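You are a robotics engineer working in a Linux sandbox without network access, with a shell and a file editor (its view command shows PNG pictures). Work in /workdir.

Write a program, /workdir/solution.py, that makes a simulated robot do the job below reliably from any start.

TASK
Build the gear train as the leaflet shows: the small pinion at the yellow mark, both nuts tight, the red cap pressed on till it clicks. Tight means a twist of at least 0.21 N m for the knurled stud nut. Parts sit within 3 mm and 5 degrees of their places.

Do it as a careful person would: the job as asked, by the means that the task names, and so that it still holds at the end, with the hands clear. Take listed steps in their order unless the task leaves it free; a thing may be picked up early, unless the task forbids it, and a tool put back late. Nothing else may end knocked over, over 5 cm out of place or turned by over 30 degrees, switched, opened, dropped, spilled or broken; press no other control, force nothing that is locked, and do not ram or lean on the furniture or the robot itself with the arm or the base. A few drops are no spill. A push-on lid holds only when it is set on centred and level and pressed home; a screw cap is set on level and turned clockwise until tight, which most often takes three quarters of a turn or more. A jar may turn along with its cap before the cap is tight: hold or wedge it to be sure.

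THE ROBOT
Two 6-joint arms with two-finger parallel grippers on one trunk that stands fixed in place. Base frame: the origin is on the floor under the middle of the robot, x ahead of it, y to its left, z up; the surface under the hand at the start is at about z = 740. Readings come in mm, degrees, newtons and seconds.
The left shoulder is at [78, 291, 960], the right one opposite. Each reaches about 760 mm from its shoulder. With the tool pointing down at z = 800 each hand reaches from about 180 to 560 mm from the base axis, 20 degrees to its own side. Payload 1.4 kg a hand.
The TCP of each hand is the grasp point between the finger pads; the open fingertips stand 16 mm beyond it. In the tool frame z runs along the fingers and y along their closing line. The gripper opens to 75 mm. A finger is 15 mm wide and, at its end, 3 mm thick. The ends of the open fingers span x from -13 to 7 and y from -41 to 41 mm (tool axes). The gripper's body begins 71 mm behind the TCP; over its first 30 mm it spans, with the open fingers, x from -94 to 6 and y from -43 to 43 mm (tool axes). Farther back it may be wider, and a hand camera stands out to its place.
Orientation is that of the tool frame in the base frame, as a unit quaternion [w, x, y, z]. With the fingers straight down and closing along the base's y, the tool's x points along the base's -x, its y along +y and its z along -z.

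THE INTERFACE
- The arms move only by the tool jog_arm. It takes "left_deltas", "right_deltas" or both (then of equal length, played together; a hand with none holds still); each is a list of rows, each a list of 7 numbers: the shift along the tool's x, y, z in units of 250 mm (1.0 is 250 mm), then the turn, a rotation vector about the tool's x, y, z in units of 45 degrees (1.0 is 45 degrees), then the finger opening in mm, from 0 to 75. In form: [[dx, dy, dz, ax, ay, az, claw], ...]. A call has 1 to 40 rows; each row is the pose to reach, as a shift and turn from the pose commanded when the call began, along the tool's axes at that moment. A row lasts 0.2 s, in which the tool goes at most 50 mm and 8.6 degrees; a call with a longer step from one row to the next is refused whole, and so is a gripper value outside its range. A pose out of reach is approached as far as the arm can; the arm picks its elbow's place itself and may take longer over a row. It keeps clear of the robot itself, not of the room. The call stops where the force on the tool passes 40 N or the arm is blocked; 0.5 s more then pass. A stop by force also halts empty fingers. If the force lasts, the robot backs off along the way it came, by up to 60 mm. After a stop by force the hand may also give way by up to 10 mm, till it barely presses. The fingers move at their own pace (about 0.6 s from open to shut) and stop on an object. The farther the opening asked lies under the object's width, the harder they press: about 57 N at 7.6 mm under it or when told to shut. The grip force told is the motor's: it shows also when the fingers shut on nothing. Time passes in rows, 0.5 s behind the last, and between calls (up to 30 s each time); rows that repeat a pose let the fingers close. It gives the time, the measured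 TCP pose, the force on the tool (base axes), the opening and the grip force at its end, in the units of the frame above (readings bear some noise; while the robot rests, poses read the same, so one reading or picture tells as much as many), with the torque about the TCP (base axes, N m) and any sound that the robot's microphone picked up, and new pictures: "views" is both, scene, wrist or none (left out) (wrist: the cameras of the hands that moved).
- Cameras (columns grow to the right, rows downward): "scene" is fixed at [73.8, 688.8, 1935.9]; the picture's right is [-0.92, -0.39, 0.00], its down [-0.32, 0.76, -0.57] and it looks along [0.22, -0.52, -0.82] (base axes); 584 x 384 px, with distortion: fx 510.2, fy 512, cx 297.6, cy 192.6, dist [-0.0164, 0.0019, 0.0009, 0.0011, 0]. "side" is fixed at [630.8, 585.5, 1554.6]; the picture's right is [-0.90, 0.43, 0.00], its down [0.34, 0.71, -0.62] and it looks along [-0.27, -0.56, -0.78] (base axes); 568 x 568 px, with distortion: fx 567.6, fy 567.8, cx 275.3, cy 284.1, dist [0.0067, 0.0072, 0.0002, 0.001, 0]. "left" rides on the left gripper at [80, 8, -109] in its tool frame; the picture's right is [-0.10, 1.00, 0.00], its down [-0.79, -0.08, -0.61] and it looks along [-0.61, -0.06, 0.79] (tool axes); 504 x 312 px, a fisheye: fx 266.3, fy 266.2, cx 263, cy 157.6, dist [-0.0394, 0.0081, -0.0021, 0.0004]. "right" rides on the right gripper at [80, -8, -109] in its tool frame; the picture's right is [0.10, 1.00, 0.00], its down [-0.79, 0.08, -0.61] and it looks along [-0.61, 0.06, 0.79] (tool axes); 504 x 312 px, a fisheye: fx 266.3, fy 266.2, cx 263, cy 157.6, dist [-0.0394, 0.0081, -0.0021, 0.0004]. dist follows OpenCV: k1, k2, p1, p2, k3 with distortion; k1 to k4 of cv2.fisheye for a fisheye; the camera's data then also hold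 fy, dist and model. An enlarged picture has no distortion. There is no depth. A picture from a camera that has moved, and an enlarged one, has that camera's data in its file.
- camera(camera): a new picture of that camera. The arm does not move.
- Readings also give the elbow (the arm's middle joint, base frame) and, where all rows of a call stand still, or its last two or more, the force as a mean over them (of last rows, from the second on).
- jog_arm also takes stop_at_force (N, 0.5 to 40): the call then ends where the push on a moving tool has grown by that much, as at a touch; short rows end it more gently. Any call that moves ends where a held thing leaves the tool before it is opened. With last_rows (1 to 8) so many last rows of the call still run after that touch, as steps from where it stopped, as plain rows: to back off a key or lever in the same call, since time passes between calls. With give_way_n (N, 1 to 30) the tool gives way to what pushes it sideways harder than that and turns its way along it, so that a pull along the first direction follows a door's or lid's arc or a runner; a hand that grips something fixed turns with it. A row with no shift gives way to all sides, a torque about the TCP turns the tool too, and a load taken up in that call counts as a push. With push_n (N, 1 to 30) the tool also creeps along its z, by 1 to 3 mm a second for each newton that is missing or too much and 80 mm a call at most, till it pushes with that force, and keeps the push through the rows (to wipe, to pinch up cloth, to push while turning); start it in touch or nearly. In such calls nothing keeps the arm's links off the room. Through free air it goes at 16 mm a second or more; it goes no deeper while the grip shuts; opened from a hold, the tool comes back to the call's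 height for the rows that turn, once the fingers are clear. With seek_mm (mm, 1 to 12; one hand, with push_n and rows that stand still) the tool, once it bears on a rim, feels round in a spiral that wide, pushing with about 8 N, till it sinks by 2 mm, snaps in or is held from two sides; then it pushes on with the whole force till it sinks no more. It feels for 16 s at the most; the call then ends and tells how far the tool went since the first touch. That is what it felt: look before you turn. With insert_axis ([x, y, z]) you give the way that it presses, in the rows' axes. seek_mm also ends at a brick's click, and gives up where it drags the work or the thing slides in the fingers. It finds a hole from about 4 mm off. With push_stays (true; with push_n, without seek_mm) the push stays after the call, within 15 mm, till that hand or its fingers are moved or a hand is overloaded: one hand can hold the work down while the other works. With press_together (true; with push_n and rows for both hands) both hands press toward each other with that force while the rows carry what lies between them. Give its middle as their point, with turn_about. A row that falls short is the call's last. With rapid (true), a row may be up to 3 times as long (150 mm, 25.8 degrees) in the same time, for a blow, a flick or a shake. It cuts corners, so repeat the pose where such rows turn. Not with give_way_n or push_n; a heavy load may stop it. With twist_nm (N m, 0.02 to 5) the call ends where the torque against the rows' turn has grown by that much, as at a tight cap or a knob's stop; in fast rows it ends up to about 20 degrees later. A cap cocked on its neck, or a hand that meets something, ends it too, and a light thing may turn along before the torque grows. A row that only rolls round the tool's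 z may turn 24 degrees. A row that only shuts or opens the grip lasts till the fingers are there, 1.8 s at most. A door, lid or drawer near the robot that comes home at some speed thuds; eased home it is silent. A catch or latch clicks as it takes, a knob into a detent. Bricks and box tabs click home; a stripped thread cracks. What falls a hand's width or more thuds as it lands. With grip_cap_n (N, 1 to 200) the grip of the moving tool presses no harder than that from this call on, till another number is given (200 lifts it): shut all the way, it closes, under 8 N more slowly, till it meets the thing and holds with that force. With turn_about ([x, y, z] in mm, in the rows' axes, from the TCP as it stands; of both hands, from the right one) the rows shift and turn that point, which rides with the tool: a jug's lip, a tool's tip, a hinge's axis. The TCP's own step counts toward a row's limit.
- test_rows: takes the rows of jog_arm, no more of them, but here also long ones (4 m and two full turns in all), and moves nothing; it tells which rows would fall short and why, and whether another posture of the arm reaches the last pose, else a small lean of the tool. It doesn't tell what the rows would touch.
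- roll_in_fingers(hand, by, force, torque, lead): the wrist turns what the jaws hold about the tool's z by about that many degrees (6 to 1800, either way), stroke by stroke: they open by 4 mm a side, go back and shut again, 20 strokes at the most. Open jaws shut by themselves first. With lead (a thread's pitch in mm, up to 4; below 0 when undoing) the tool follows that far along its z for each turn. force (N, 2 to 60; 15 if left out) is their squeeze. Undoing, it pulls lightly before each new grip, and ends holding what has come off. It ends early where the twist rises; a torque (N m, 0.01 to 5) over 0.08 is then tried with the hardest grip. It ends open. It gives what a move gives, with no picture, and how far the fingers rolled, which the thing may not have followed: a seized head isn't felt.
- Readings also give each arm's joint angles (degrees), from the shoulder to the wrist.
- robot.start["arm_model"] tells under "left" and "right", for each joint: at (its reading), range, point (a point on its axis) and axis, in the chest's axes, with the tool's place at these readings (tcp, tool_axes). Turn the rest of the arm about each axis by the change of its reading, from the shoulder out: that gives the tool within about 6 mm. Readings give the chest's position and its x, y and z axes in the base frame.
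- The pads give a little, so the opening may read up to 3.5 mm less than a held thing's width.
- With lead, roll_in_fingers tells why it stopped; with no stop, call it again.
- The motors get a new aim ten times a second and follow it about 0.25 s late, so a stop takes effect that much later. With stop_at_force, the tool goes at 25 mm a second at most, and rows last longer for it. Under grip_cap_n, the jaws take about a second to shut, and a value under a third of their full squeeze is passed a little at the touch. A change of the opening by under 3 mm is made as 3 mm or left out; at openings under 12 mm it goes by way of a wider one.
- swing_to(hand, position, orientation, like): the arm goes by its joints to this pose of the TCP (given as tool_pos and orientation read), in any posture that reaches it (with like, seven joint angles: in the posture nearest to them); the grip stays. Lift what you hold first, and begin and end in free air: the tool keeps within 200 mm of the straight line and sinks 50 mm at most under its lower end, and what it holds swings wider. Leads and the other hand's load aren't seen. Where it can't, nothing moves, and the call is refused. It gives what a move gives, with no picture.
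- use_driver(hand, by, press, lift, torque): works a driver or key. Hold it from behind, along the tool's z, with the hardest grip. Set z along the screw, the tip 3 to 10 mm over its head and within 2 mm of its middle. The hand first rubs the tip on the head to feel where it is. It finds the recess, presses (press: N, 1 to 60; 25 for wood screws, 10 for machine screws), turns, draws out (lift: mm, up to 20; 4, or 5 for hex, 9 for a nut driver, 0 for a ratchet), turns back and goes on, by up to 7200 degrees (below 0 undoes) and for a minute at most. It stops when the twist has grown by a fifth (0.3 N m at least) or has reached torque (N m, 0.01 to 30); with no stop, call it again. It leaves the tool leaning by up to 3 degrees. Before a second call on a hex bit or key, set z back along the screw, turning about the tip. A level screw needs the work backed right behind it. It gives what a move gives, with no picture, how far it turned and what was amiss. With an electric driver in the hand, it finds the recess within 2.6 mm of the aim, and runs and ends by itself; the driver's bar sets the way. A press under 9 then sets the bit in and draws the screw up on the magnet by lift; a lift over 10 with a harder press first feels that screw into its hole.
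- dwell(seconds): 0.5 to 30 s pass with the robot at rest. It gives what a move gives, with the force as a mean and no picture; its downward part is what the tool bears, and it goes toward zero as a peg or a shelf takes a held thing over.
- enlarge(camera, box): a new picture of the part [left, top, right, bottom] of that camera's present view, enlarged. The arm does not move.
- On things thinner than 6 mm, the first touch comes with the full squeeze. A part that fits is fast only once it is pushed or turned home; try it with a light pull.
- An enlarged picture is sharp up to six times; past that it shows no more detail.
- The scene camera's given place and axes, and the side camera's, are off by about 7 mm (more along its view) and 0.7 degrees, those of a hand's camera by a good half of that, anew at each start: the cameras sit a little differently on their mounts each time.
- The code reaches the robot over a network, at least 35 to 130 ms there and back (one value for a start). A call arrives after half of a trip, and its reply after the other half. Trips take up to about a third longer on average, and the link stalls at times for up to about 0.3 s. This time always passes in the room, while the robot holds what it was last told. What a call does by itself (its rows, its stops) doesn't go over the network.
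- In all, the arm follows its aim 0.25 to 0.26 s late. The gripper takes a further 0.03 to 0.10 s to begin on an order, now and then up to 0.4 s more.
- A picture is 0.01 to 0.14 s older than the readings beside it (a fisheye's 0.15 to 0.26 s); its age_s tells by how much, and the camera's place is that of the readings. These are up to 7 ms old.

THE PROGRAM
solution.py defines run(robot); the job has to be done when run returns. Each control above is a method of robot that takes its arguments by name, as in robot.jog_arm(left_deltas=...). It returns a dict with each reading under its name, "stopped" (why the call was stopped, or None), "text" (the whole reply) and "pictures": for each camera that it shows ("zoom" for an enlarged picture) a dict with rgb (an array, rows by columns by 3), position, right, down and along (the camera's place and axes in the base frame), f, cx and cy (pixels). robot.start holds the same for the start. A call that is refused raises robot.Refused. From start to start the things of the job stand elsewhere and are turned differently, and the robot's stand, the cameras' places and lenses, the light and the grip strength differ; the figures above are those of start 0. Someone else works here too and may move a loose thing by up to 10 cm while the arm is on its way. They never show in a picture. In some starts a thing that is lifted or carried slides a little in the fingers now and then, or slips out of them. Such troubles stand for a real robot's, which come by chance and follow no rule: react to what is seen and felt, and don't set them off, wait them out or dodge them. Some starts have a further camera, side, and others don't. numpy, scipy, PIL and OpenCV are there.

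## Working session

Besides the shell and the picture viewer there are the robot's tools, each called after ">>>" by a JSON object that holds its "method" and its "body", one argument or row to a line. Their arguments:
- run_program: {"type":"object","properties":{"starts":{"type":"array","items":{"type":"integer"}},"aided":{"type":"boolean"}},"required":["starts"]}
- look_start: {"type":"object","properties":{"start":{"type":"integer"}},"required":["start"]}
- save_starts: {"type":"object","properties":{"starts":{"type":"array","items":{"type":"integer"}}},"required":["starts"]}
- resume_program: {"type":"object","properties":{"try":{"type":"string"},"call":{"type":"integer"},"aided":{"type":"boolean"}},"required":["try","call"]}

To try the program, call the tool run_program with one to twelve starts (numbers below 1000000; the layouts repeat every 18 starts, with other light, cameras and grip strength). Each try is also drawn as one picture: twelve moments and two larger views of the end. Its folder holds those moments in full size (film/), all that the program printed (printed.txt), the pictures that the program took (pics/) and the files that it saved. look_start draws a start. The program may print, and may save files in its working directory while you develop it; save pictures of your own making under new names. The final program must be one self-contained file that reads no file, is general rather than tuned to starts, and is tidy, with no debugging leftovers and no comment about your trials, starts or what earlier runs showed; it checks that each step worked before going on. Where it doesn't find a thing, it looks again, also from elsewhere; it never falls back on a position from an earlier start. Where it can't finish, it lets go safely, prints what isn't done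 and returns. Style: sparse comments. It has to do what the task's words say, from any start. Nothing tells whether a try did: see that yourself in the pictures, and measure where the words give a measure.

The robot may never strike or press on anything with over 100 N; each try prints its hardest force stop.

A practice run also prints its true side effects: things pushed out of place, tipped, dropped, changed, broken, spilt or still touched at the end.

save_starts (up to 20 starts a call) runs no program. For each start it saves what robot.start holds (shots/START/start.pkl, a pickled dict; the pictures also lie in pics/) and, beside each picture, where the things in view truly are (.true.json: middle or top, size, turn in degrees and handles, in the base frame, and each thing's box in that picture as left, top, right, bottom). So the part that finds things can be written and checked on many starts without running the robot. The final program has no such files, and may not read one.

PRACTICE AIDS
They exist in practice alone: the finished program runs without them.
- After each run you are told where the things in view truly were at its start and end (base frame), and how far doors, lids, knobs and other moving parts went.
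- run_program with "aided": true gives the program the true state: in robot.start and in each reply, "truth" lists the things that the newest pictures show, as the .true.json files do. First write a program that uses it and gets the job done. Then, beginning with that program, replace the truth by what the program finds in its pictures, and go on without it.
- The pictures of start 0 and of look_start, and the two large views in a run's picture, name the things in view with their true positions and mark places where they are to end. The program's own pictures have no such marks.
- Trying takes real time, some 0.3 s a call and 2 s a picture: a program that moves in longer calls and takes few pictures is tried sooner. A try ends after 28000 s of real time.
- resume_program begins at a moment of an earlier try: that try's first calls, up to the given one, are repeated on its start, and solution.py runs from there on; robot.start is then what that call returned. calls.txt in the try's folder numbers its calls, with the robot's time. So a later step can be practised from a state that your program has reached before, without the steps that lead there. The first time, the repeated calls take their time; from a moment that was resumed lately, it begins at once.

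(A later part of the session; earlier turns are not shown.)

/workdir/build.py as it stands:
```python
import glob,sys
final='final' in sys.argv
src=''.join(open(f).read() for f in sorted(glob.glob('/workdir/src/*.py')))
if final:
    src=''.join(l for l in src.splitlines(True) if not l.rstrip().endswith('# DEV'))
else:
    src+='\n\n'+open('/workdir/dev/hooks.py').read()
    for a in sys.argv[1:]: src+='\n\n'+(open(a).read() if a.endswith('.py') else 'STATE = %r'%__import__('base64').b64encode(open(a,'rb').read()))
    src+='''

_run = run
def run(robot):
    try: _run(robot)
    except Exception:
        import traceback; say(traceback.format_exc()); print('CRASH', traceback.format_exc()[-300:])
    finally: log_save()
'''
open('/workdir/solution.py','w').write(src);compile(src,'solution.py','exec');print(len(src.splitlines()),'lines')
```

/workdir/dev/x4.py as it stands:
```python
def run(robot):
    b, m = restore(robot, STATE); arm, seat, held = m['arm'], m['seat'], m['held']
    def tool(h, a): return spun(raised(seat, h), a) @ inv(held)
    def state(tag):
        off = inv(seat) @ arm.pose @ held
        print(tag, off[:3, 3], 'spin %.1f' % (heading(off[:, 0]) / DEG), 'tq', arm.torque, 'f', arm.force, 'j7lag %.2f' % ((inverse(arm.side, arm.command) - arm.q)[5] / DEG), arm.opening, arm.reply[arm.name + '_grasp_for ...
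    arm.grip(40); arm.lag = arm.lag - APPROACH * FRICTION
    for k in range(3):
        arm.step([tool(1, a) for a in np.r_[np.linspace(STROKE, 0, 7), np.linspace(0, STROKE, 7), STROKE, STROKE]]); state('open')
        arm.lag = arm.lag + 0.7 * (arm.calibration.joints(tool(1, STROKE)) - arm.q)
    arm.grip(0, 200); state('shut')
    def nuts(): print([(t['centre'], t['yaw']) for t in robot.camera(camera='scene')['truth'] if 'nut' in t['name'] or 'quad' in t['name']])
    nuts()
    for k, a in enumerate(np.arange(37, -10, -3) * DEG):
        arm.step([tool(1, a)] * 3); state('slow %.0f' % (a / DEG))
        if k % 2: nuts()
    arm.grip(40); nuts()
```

View /workdir/pics/a.png

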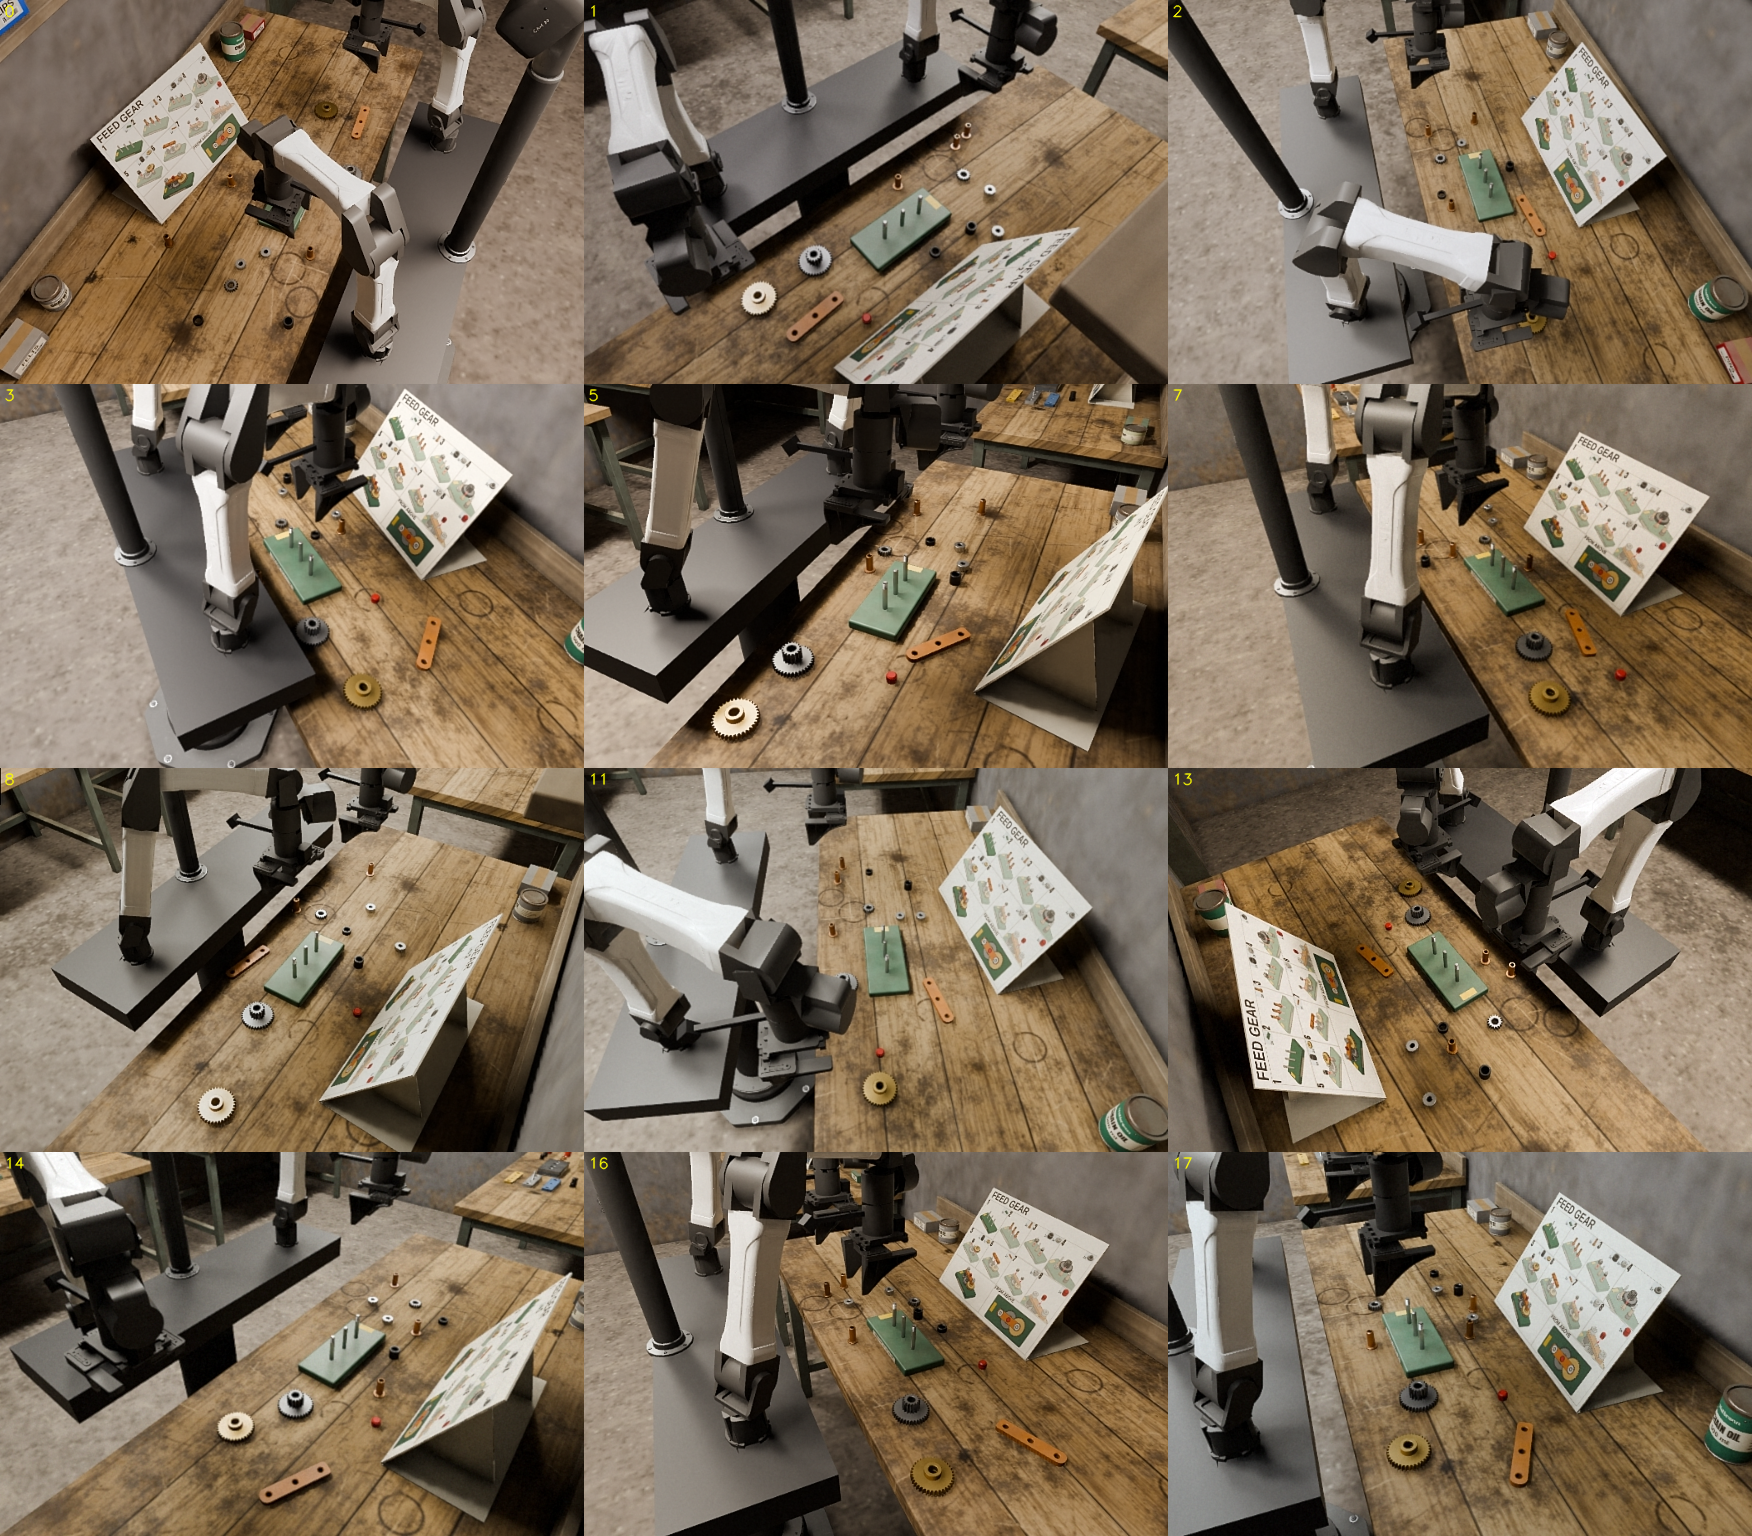

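```bash
cd /workdir; wc -l src/*.py dev/x3.py dev/x4.py dev/hooks.py build.py; cat src/a_geom.py src/b_shapes.py
```

```text
  130 src/a_geom.py
  188 src/b_shapes.py
  169 src/c_vision.py
   77 src/d_calib.py
   93 src/e_find.py
  169 src/f_arm.py
  120 src/g_plan.py
  196 src/h_bench.py
   80 src/i_planner.py
  178 src/j_hands.py
   92 src/k_job.py
   44 dev/x3.py
   17 dev/x4.py
   41 dev/hooks.py
   18 build.py
 1612 total
"""Assembles the feed gear train, guided by the two wrist cameras."""
import re
from collections import namedtuple
from itertools import product

import cv2
import numpy as np
from scipy.spatial.transform import Rotation

TABLE = 740.0
UP = np.array([0.0, 0.0, 1.0])
DEG = np.pi / 180


# ---------------------------------------------------------------- geometry

def norm(v):
    return np.linalg.norm(v, axis=-1)


def unit(v):
    return v / (np.linalg.norm(v, axis=-1, keepdims=True) + 1e-12)


def turn(vector):
    return cv2.Rodrigues(np.array(vector, float))[0]


def turn_of(R):
    return Rotation.from_matrix(R[:3, :3]).as_rotvec()


def rot(axis, angle):
    c, s = np.cos(angle), np.sin(angle)
    return np.array([[[1, 0, 0], [0, c, -s], [0, s, c]],
                     [[c, 0, s], [0, 1, 0], [-s, 0, c]],
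                     [[c, -s, 0], [s, c, 0], [0, 0, 1]]][axis], float)


def frame(p=(0, 0, 0), R=np.eye(3)):
    T = np.eye(4)
    T[:3, :3], T[:3, 3] = R, p
    return T


def inv(T):
    return frame(-T[:3, :3].T @ T[:3, 3], T[:3, :3].T)


def apply(T, P):
    return np.asarray(P, float) @ T[:3, :3].T + T[:3, 3]


def moved(T, shift):
    return frame(T[:3, 3] + shift, T[:3, :3])


def raised(T, dz):
    return moved(T, UP * dz)


def heading(v):
    return np.arctan2(v[1], v[0])


def wrap(angle, period=2 * np.pi):
    return (angle + period / 2) % period - period / 2


def lean(T):
    return np.arccos(np.clip(T[2, 2], -1, 1))


def upright(T):
    return frame(T[:3, 3], rot(2, heading(T[:, 0])))


def spun(T, angle):
    return T @ frame(R=rot(2, angle))


def tool_axes(yaw, tilt=0.0):
    """Fingers down, their tips swung forward by tilt, the whole turned by yaw."""
    return rot(2, yaw) @ rot(1, -tilt) @ np.diag([-1.0, 1.0, -1.0])


def blend(A, B, share):
    step = turn(share * turn_of(A[:3, :3].T @ B[:3, :3]))
    return frame(A[:3, 3] + share * (B[:3, 3] - A[:3, 3]), A[:3, :3] @ step)


JOINT_LOW = np.radians([-148, -88, 22, -88, -88, -118])
JOINT_HIGH = np.radians([148, 118, 175, 88, 88, 118])
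WRIST_TO_TCP = np.array([44.0, 0.0, 166.3])


def shoulder(side):
    return np.array([60.0, 300.0 * side, 960.0])


def forward(side, q):
    R, p = rot(2, q[0]), shoulder(side)
    for link, angle in zip(([20, 0, 0], [0, 0, 264], [-60, 0, 245]), q[1:4]):
        p = p + R @ link
        R = R @ rot(1, angle)
    p = p + R @ [0, 0, 74]
    R = R @ rot(0, q[4]) @ rot(2, q[5])
    return frame(p + R @ WRIST_TO_TCP, R)


def inverse(side, T):
    """Joint angles for a tool pose; NaN where it is out of reach."""
    w = apply(T, -WRIST_TO_TCP) - shoulder(side)
    yaw = heading(w)
    M, w = rot(2, -yaw) @ T[:3, :3], rot(2, -yaw) @ w
    pitch = np.arctan2(M[0, 2], M[2, 2]) % (2 * np.pi)
    N = rot(1, -pitch) @ M
    x, z = w[0] - 20 - 74 * np.sin(pitch), w[2] - 74 * np.cos(pitch)
    a, b = 264.0, np.hypot(60, 245)
    c = (x * x + z * z - a * a - b * b) / (2 * a * b)
    bend = np.arccos(c) if abs(c) <= 1 else np.nan
    upper = np.arctan2(x, z) - np.arctan2(b * np.sin(bend), a + b * np.cos(bend))
    elbow = bend + np.arctan2(60, 245)
    return np.array([yaw, upper, elbow, pitch - upper - elbow,
                     np.arctan2(-N[1, 2], N[2, 2]), np.arctan2(-N[0, 1], N[0, 0])])


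def joint_margin(q):
    margin = np.minimum(q - JOINT_LOW, JOINT_HIGH - q).min()
    return -1.0 if np.isnan(margin) else margin


# ---------------------------------------------------------------- shapes
# edges(eye) gives rows of point, tangent and, for the green plate's borders,
# the way in which the picture gets redder. inside(P) tells what a shape hides.

def edge_rows(P, tangent, redder=(0, 0, 0)):
    return np.hstack([P, np.broadcast_to(tangent, P.shape), np.broadcast_to(redder, P.shape)])


def line(a, b, step=2.0, redder=(0, 0, 0)):
    a, b = np.array(a, float), np.array(b, float)
    n = max(1, int(round(norm(b - a) / step)))
    return edge_rows(a + (np.arange(n)[:, None] + 0.5) / n * (b - a), unit(b - a), redder)


def ring(r, z, centre=(0, 0), arc=(0, 2 * np.pi)):
    n = int(np.clip(r * 4, 20, 56) * (arc[1] - arc[0]) / (2 * np.pi))
    a = arc[0] + (np.arange(n) + 0.5) / n * (arc[1] - arc[0])
    c, s = np.cos(a), np.sin(a)
    return edge_rows(np.c_[centre[0] + r * c, centre[1] + r * s, z + 0 * a], np.c_[-s, c, 0 * a])


def flanks(eye, r, z0, z1, centre=(0, 0)):
    """The two outlines of an upright cylinder."""
    v = eye[:2] - centre
    spread = np.arccos(min(r / (norm(v) + 1e-9), 1))
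    feet = [centre + r * np.array([np.cos(a), np.sin(a)]) for a in heading(v) + np.array([-spread, spread])]
    return np.vstack([line([*f, z0], [*f, z1], 1.5) for f in feet])


def teeth(count, z, root, root_half, tip, tip_half):
    corners = np.array([[root, -root_half, z], [tip, -tip_half, z], [tip, tip_half, z], [root, root_half, z]])
    rows = []
    for k in range(count):
        c = corners @ rot(2, 2 * np.pi * k / count).T
        following = rot(2, 2 * np.pi * (k + 1) / count) @ corners[0]
        rows += [line(c[0], c[1], 2.5), line(c[2], c[3], 2.5), line(c[3], following, 2.5)]
    return np.vstack(rows)


class Turned:
    """A round part: outer profile and bore as (radius, height) pairs, plus tooth outlines."""

    def __init__(self, outer, bore, rings, walls=(), wheels=()):
        self.outer, self.bore, self.walls = np.array(outer, float), np.array(bore, float), walls
        self.height, self.radius = self.outer[-1, 1], self.outer[:, 0].max()
        self.fixed = np.vstack([ring(r, z) for r, z in rings] + [teeth(*w) for w in wheels])
        self.period = 2 * np.pi / np.gcd.reduce([w[0] for w in wheels]) if wheels else 0.0
        self.pitch = 2 * np.pi / max(w[0] for w in wheels) if wheels else 0.0
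        self.skin = np.vstack([ring(r + 3.5 * any(r == w[2] for w in wheels), z)[::2, :3] for r, z in outer])

    def edges(self, eye):
        return np.vstack([self.fixed] + [flanks(eye, *w) for w in self.walls])

    def inside(self, P):
        r, z = np.hypot(P[..., 0], P[..., 1]), P[..., 2]
        return ((z > 0.1) & (z < self.height - 0.1) & (r < np.interp(z, *self.outer.T[::-1]) - 0.15)
                & (r > np.interp(z, *self.bore.T[::-1]) + 0.15))


class Bar:
    """The tie bar; x points to its round end."""
    height, radius, period, pitch = 10.0, 68.0, 2 * np.pi, 0.0

    def __init__(self, half=68.0, side=14.0, square=7.0, rounded=12.5, hole=5.3, chamfer=1.2):
        self.half, self.side, self.corners, self.hole, self.chamfer = half, side, (square, rounded), hole, chamfer
        rows = []
        for z in (0.0, self.height):
            rows += [line([square - half, s * side, z], [half - rounded, s * side, z], 3) for s in (-1, 1)]
            rows.append(line([-half, square - side, z], [-half, side - square, z]))
            for k, (sx, sy, r) in enumerate([(1, 1, rounded), (-1, 1, square), (-1, -1, square), (1, -1, rounded)]):
                rows.append(ring(r, z, (sx * (half - r), sy * (side - r)), (k * np.pi / 2, (k + 1) * np.pi / 2)))
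        for at in ((-52, 0), (0, 0), (52, 0)):
            rows += [ring(hole + chamfer, 10, at), ring(hole, 10 - chamfer, at), ring(hole, chamfer, at)]
        self.fixed = np.vstack(rows)
        self.skin = self.fixed[::2, :3]

    def edges(self, eye):
        return self.fixed

    def inside(self, P):
        corner, rise = np.where(P[..., 0] < 0, *self.corners), np.abs(P[..., 2] - 5)
        out = np.maximum(np.abs(P[..., :2]) - [self.half, self.side] + corner[..., None], 0)
        hole = np.hypot(wrap(P[..., 0], 52), P[..., 1]) - np.maximum(rise - 5 + self.chamfer, 0)
        return (norm(out) < corner - 0.15) & (rise < 4.9) & (hole > self.hole + 0.15)


class Plate:
    """The origin is under the middle stud at the height of the plate's top; y points to the yellow mark."""
    level = TABLE + 22
    half, fillet, skirt, label = (51.95, 114.7), 5.4, 16.8, 4.2
    mark = (20.5, 90.55, 109.3, 0.25)
    studs = {1: 66.1, 0: 61.1, -1: 66.1}
    shank, tips = 4.96, {1: (3.43, 4.75, 2.3), 0: (3.4, 4.9, 1.8)}

    def __init__(self, fitted=(), with_studs=True):
        self.fitted, self.with_studs = fitted, with_studs

    def edges(self, eye):
        rows = []
        for axis in (0, 1):
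            along = np.eye(3)[1 - axis] * (self.half[1 - axis] - 10)
            for out in np.eye(3)[axis] * [[-1], [1]]:
                side = out * self.half[axis]
                if eye @ out < self.half[axis]:
                    centre = side - (out + UP) * self.fillet
                    normal = unit(np.cross(along, centre - eye))
                    normal *= np.sign(normal @ out)
                    rim = centre + normal * self.fillet
                    rows.append(line(rim - along, rim + along, 4, normal))
                    continue
                foot, print_top = side - UP * self.skirt, side - UP * self.label
                for a, b in [(-1, -0.65), (0.65, 1)] if out[0] < 0 else [(-1, 1)]:
                    rows.append(line(foot + a * along, foot + b * along, 6, out - UP))
                if out[0] < 0 and eye @ out > self.half[0] + 12:
                    rows.append(line(print_top - 0.53 * along, print_top + 0.53 * along, 4, -UP))
        x, y0, y1, z = self.mark
        corners = np.array([[-x, y0, z], [x, y0, z], [x, y1, z], [-x, y1, z]])
        for a, b in zip(corners, np.roll(corners, -1, 0)):
            rows.append(line(a + unit(b - a) * 2, b - unit(b - a) * 2, 2, np.cross(UP, unit(b - a))))
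        for k, top in self.studs.items() if self.with_studs else ():
            at, (face, cone, length) = (0, 52 * k), self.tips[abs(k)]
            rows += [flanks(eye, self.shank, 8, top - 5, at), ring(face, top, at), ring(cone, top - length, at)]
        for part in self.fitted if self.with_studs else ():
            if part.name == "bush":
                rows.append(part.shape.edges(eye - part.place)[::2] + np.r_[part.place, np.zeros(6)])
        return np.vstack(rows)

    def inside(self, P):
        k = np.clip(np.round(P[..., 1] / 52), -1, 1)
        r = np.hypot(P[..., 0], P[..., 1] - 52 * k)
        depth = np.where(k, self.studs[1], self.studs[0]) - 0.1 - P[..., 2]
        hit = (P[..., 2] > 0) & (depth > 0) & (r < np.minimum(3.1 + 0.5 * depth, 4.8))
        for part in self.fitted:
            near = (P[..., 2] < part.place[2] + part.shape.height) & (np.abs(P[..., 1] - part.place[1]) < part.shape.radius)
            hit[near] |= part.shape.inside(apply(inv(part.pose), P[near]))
        return hit


class Fingers:
    """Both fingers in the tool frame; outlines as (x, thickness, z)."""
    back = np.array([[7, 1, 16], [6.8, 2.82, 15.7], [6.8, 7.57, -11.2], [7.1, 10.5, -19], [6.8, 17.5, -35]])
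    pad = np.array([[7, 0, 16], [-4.25, 0, 15.9], [-16.7, 0, 2], [-31, 0, -19.8]])

    def __init__(self, opening):
        self.opening = opening

    def edges(self, eye):
        rows = []
        for s in (-1, 1):
            for outline in (self.back, self.pad):
                P = (outline + [0, self.opening / 2, 0]) * [1, s, 1]
                rows += [line(a, b, 1.0) for a, b in zip(P, P[1:])]
        return np.vstack(rows)

    def inside(self, P, margin=0.5):
        x, t, z = P[..., 0], np.abs(P[..., 1]) - self.opening / 2, P[..., 2]
        return ((z < 16 + margin) & (z > -75) & (x < 7 + margin) & (t > -margin)
                & (x > np.interp(z, [-75, -25, 2, 16], [-85, -35, -17, -5]) - margin)
                & (t < np.interp(z, [-75, -45, -11, 16], [30, 24, 7.6, 3]) + margin))


def spacer(h):
    return Turned([(12, 0), (12.5, 0.5), (12.5, h - 0.6), (11.9, h)], [(9.2, 0), (8.2, 1), (8.2, h - 1), (9.2, h)],
                  [(8.2, h - 1), (9.2, h), (11.87, h), (12.5, h - 0.6), (12.5, 0.5), (8.2, 1)], [(12.5, 1.5, h - 1.5)])


SMALL_TEETH, LARGE_TEETH = (13.5, 1.49, 16.6, 0.09), (33.5, 1.7, 36.5, 0.02)
SHAPES = {
    "bush": Turned([(13, 0), (13, 4), (7.95, 4.01), (7.95, 41), (6.95, 42)], [(5.25, 0), (5.25, 42)],
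                   [(5.3, 42), (6.95, 42), (7.95, 41), (7.95, 4), (12.4, 4), (13, 3.4), (13, 0.3)], [(7.95, 5, 40)]),
    "pinion": Turned([(13.5, 0), (13.5, 12)], [(9.2, 0), (8.2, 1), (8.2, 11), (9.2, 12)],
                     [(8.2, 11), (9.2, 12), (8.2, 1)], wheels=[(16, 12, *SMALL_TEETH)]),
    "short spacer": spacer(13),
    "long spacer": spacer(25),
    "double gear": Turned([(33.5, 0), (33.5, 12), (15.5, 12.01), (15.5, 34), (13.5, 37)],
                          [(8.2, 0), (8.2, 36), (9.2, 37)], [(8.2, 36), (9.2, 37)],
                          wheels=[(16, 37, *SMALL_TEETH), (36, 12, *LARGE_TEETH)]),
    "brass gear": Turned([(33.5, 0), (33.5, 12), (15, 12.01), (15, 23.35), (14.35, 24)],
                         [(8.2, 0), (8.2, 23), (9.2, 24)], [(8.2, 23), (9.2, 24), (14.35, 24), (15, 23.35), (15, 12)],
                         [(15, 13, 22.5)], [(36, 12, *LARGE_TEETH)]),
    "tie bar": Bar(),
    "nut": Turned([(10, 0), (10, 6.4), (13.95, 6.9), (13.95, 17), (12.7, 18)], [(5.3, 0), (5.3, 17), (6.33, 18)],
                  [(5.3, 17), (6.33, 18), (12.73, 18), (13.53, 17.6), (13.95, 6.9)], [(13.95, 8, 16)]),
    "cap": Turned([(9.4, 0), (9.4, 13.5), (9.1, 14), (7.1, 16)], [(-1, 0), (-1, 16)], [(7.07, 16), (9.1, 14), (9.4, 0.75)],
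                  [(9.4, 1, 13)]),
}
```

```bash
cd /workdir; cat src/c_vision.py src/d_calib.py
```

```text
# ---------------------------------------------------------------- vision

RAY = np.cumsum(np.minimum(0.4 * 1.18 ** np.arange(48), 4.0))


class View:
    """An undistorted picture with the pose of its camera."""

    def __init__(self, picture, camera):
        self.rgb, self.camera = picture["rgb"], camera
        self.f, self.centre = picture["f"], np.array([picture["cx"], picture["cy"]])
        self.size = np.array(self.rgb.shape[1::-1])
        self.light = self.rgb.astype(np.float32) + 16
        self.cache = {}

    def project(self, P):
        X = apply(inv(self.camera), P)
        return self.f * X[..., :2] / np.maximum(X[..., 2:], 1) + self.centre

    def ray(self, pixel):
        pixel = np.asarray(pixel, float)
        return np.concatenate([(pixel - self.centre) / self.f, np.ones_like(pixel[..., :1])], -1) @ self.camera[:3, :3].T

    def on_level(self, pixel, z):
        ray = self.ray(pixel)
        return self.camera[:3, 3] + ray * (z - self.camera[2, 3]) / np.minimum(ray[..., 2:], -0.02)

    def shows(self, pixel, border=3):
        return ((pixel > border) & (pixel < self.size - 1 - border)).all(-1)

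    def pixels_per_mm(self, P):
        return self.f / np.maximum(apply(inv(self.camera), P)[..., 2], 20)

    def sample(self, pixels, blur):
        blur = round(blur * 2) / 2 + 0.25
        if blur not in self.cache:
            self.cache[blur] = cv2.GaussianBlur(self.light, (0, 0), blur)
        pixels = pixels.astype(np.float32)
        return cv2.remap(self.cache[blur], pixels[..., 0], pixels[..., 1], cv2.INTER_LINEAR,
                         borderMode=cv2.BORDER_REPLICATE)

    def edge_maps(self, shrink):
        """How clearly an edge with each of eight normals runs through each pixel of the shrunk picture."""
        if ("maps", shrink) not in self.cache:
            small = np.log(cv2.GaussianBlur(self.light, (0, 0), 0.6 * shrink)[::shrink, ::shrink])
            gx, gy = (cv2.Sobel(small, cv2.CV_32F, 1 - k, k) / 8 for k in (0, 1))
            xx, xy, yy = (gx * gx).sum(2), (gx * gy).sum(2), (gy * gy).sum(2)
            strength = np.sqrt(xx + yy)
            normal = 0.5 * np.arctan2(2 * xy, xx - yy)
            strength = strength / (strength + cv2.GaussianBlur(strength, (0, 0), 2.5) + 0.04)
            maps = [strength * (np.cos(normal - k * np.pi / 8) ** 8 - 0.27) for k in range(8)]
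            self.cache["maps", shrink] = np.array([cv2.GaussianBlur(m, (0, 0), 0.6) for m in maps], np.float32)
        return self.cache["maps", shrink]


def hidden(P, eye, things):
    steps = P[:, None] + unit(eye - P)[:, None] * RAY[:, None]
    out = np.zeros(len(P), bool)
    for shape, T in things:
        out |= shape.inside(apply(inv(T), steps)).any(1)
    return out


def seen_edges(view, shape, T, hiders=()):
    eye = view.camera[:3, 3]
    E = shape.edges(apply(inv(T), eye))
    E = E[view.shows(view.project(apply(T, E[:, :3])))]
    own = [] if isinstance(shape, Fingers) else [(shape, T)]
    return E[~hidden(apply(T, E[:, :3]), eye, own + list(hiders))]


def in_picture(view, E, T):
    """Pixels and unit normals of edge rows."""
    u = view.project(apply(T, E[:, :3]))
    t = unit(view.project(apply(T, E[:, :3] + 0.1 * E[:, 3:6])) - u)
    n = np.c_[-t[:, 1], t[:, 0]]
    redder = ((view.project(apply(T, E[:, :3] + 0.1 * E[:, 6:])) - u) * n).sum(1)
    return u, np.where(redder[:, None] < 0, -n, n)


def find_edges(view, E, T, reach):
    """Looks along each edge's normal; gives the pixel found, the normal and whether there was an edge."""
    u, n = in_picture(view, E, T)
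    span = np.clip(reach * np.median(view.pixels_per_mm(apply(T, E[:, :3]))), 2.5, 90)
    blur, step = max(0.7, span / 12), max(0.5, span / 16)
    s = np.arange(-np.ceil(span / step) - 2, np.ceil(span / step) + 3) * step
    across = u[:, None] + s[None, :, None] * n[:, None]
    colour = sum(view.sample(across + o * (n @ [[0, 1], [-1, 0]])[:, None], blur) for o in (-1.5, 0, 1.5)) / 3
    redness = np.log(colour[..., 0] / colour[..., 1])
    contrast = norm((colour[:, 2:] - colour[:, :-2]) / colour.mean(1, keepdims=True))
    response = np.where(E[:, 6:].any(1)[:, None], 2.5 * (redness[:, 2:] - redness[:, :-2]), contrast)
    response *= (blur + 0.5) / (2 * step)
    a, b, c = response[:, :-2], response[:, 1:-1], response[:, 2:]
    s = s[2:-2]
    peaks = np.where((b >= a) & (b >= c) & (b > 0.045), np.sqrt(np.abs(b)) * np.exp(-(s / span) ** 2), 0)
    pick = np.arange(len(u)), peaks.argmax(1)
    a, b, c = a[pick], b[pick], c[pick]
    offset = s[pick[1]] + step * np.clip((a - c) / (2 * (a - 2 * b + c) - 1e-9), -1, 1)
    return u + offset[:, None] * n, n, peaks[pick] > 0


def sweep(view, shape, poses, reach, hiders=(), grain=0.45):
    """The best of the poses, each slid across the picture by up to reach; gives its score, pose and pixel shift."""
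    scale = view.pixels_per_mm(poses[0][:3, 3])
    shrink = max(1, int(round(scale * grain)))
    maps, r = view.edge_maps(shrink), int(reach * scale / shrink) + 1
    if ("padded", shrink, r) not in view.cache:
        view.cache["padded", shrink, r] = np.pad(maps, ((0, 0), (r, r + 1), (r, r + 1)))
    maps = view.cache["padded", shrink, r]
    best = (-1.0, poses[0], np.zeros(2))
    for T in poses:
        E = seen_edges(view, shape, T, hiders)
        if len(E) < 20:
            continue
        u, n = in_picture(view, E, T)
        total = np.zeros((2 * r + 1, 2 * r + 1), np.float32)
        for (x, y), k in zip(np.rint(u / shrink).astype(int), np.rint(heading(n.T) / np.pi * 8).astype(int) % 8):
            total += maps[k, y:y + 2 * r + 1, x:x + 2 * r + 1]
        y, x = np.unravel_index(total.argmax(), total.shape)
        score = total[y, x] / (len(E) + 20)
        if score > best[0]:
            best = (score, T, np.array([x - r, y - r], float) * shrink)
    return best


def slide(view, T, shift, normal, anchor=(0, 0, 0)):
    """Moves a pose within a plane so that its anchor point moves by so many pixels."""
    p, eye = apply(T, anchor), view.camera[:3, 3]
    ray = view.ray(view.project(p) + shift)
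    return moved(T, eye + ray * ((p - eye) @ normal) / (ray @ normal) - p)


class Fit:
    """Refines a pose against the picture's edges.

    sigma gives how far the pose may be off the prior: degrees about, then mm along, the axes of the frame 'about'.
    """

    def __init__(self, views, shape, T, sigma, reaches, hiders=(), about=None, prior=None):
        prior = T if prior is None else prior
        about = frame(prior[:3, 3]) if about is None else about
        stiffness = np.diag(1 / (np.array(sigma) * np.repeat([DEG, 1], 3)) ** 2)
        self.shape, self.pose, self.support, self.count, self.information = shape, T, 0.0, 0, stiffness * 0
        for reach in reaches:
            found = [(v, E, *find_edges(v, E, self.pose, reach)) for v in views
                     for E in [seen_edges(v, shape, self.pose, hiders)] if len(E)]
            if not found:
                return
            for k in range(4):
                r, J, scale, good = (np.concatenate(a) for a in zip(*(self.rows(about, *f) for f in found)))
                spread = np.maximum(0.6, scale * reach / (1.5 if k < 2 else 4))
                weight = good / (1 + (r / spread) ** 2) ** 2 / np.maximum(spread, 0.15 * scale) ** 2 / 4
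                self.information = J.T @ (J * weight[:, None])
                off = inv(about) @ self.pose @ inv(prior) @ about
                off = np.r_[turn_of(off), off[:3, 3]]
                d = -np.linalg.solve(self.information + stiffness, J.T @ (weight * r) + stiffness @ off)
                self.pose = about @ frame(d[3:], turn(d[:3])) @ inv(about) @ self.pose
            self.count = len(r)
            self.support = np.mean(good & (np.abs(r) < np.maximum(0.9, 0.25 * scale)))

    def rows(self, about, view, E, pixel, n, good):
        P = apply(self.pose, E[:, :3])
        X = apply(inv(view.camera), P)
        r = ((view.project(P) - pixel) * n).sum(1)
        g = np.c_[n, -(n * X[:, :2]).sum(1) / X[:, 2]] * (view.f / X[:, 2:])
        g = g @ view.camera[:3, :3].T @ about[:3, :3]
        return r, np.c_[np.cross(apply(inv(about), P), g), g], view.f / X[:, 2], good


# ---------------------------------------------------------------- calibration

def twist(T):
    return np.r_[turn_of(T), T[:3, 3]]


def gravity_load(q):
    """About how much the arm's weight loads each joint; 1 is stretched out level."""
    pitch = np.cumsum(q[1:4])
    hand = rot(1, pitch[2]) @ rot(0, q[4]) @ rot(2, q[5]) @ [0.06, 0, 0.6]
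    wrist = hand[0] + 0.7 * np.sin(pitch[2])
    elbow = 0.4 * wrist + np.sin(pitch[1] - 0.24)
    return np.array([0, 0.5 * elbow + 0.9 * np.sin(pitch[0]), elbow, wrist, -hand[1], 0])


class Calibration:
    """Where one hand truly is, given its readings.

    Unknowns, all found from pictures of the plate: joint offsets, joint sag, the mount's tilt and height, and a
    small twist at the tool.
    """
    mean = np.r_[np.zeros(6), 0, 0.3, 0, 1.0, 1.0, 0, 0, -0.4, 0, np.zeros(6)]
    spread = np.r_[0.6, 1.2, 1.2, 2, 1.5, 2.5, 0.01, 0.5, 0.5, 0.6, 0.7, 0.01, 0.3, 0.4, 1.5, [0.2] * 3, [0.7] * 3]
    slack = np.r_[np.array([0.2, 0.2, 0.3]) * DEG, 0.7, 0.8, 0.7]

    def __init__(self, side):
        self.side, self.x, self.sightings = side, self.mean.copy(), []

    def terms(self, x):
        pivot = frame(shoulder(self.side))
        mount = pivot @ frame(UP * x[14], turn([x[12] * DEG, x[13] * DEG, 0])) @ inv(pivot)
        return x[:6] * DEG, x[6:12] * DEG, mount, frame(x[18:], turn(x[15:18] * DEG))

    def true_pose(self, q, terms=None):
        offset, sag, mount, tool = terms or self.terms(self.x)
        return mount @ forward(self.side, q + offset + sag * gravity_load(q)) @ tool

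    def joints(self, T):
        offset, sag, mount, tool = self.terms(self.x)
        q = inverse(self.side, inv(mount) @ T @ inv(tool)) - offset
        return q - sag * gravity_load(q - sag * gravity_load(q))

    def add(self, q, plate_in_hand, information):
        covariance = np.linalg.inv(information + 1e-4 * np.eye(6)) + np.diag(self.slack ** 2)
        self.sightings.append((q, plate_in_hand, np.linalg.cholesky(np.linalg.inv(covariance)).T))

    def misfit(self, x, plate):
        terms = self.terms(x)
        r = [W @ twist(inv(self.true_pose(q, terms)) @ plate @ inv(seen)) for q, seen, W in self.sightings]
        return np.concatenate([v / (1 + v @ v / 12) ** 0.25 for v in r] + [(x - self.mean) / self.spread])


def calibrate(calibrations, plate):
    """Adjusts the hands' calibrations and the plate's place together; gives the plate's pose."""
    def plate_at(y):
        return frame([y[0], y[1], Plate.level], rot(2, y[2] * DEG))

    y, n = np.r_[plate[:2, 3], heading(plate[:, 0]) / DEG], len(Calibration.mean)
    for _ in range(10):
        blocks, misfits = [], []
        for k, c in enumerate(calibrations):
            r = c.misfit(c.x, plate_at(y))
            J = np.zeros((len(r), 3 + n * len(calibrations)))
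            for i, e in enumerate(np.eye(3 + n) * 1e-4):
                J[:, i if i < 3 else i + k * n] = (c.misfit(c.x + e[3:], plate_at(y + e[:3])) - r) / 1e-4
            blocks.append(J)
            misfits.append(r)
        J, r = np.vstack(blocks), np.concatenate(misfits)
        step = np.linalg.solve(J.T @ J + 1e-6 * np.eye(J.shape[1]), J.T @ r)
        y = y - step[:3]
        for k, c in enumerate(calibrations):
            c.x = c.x - step[3 + k * n:3 + (k + 1) * n]
        if norm(J @ step) < 0.3:
            break
    return plate_at(y)
```

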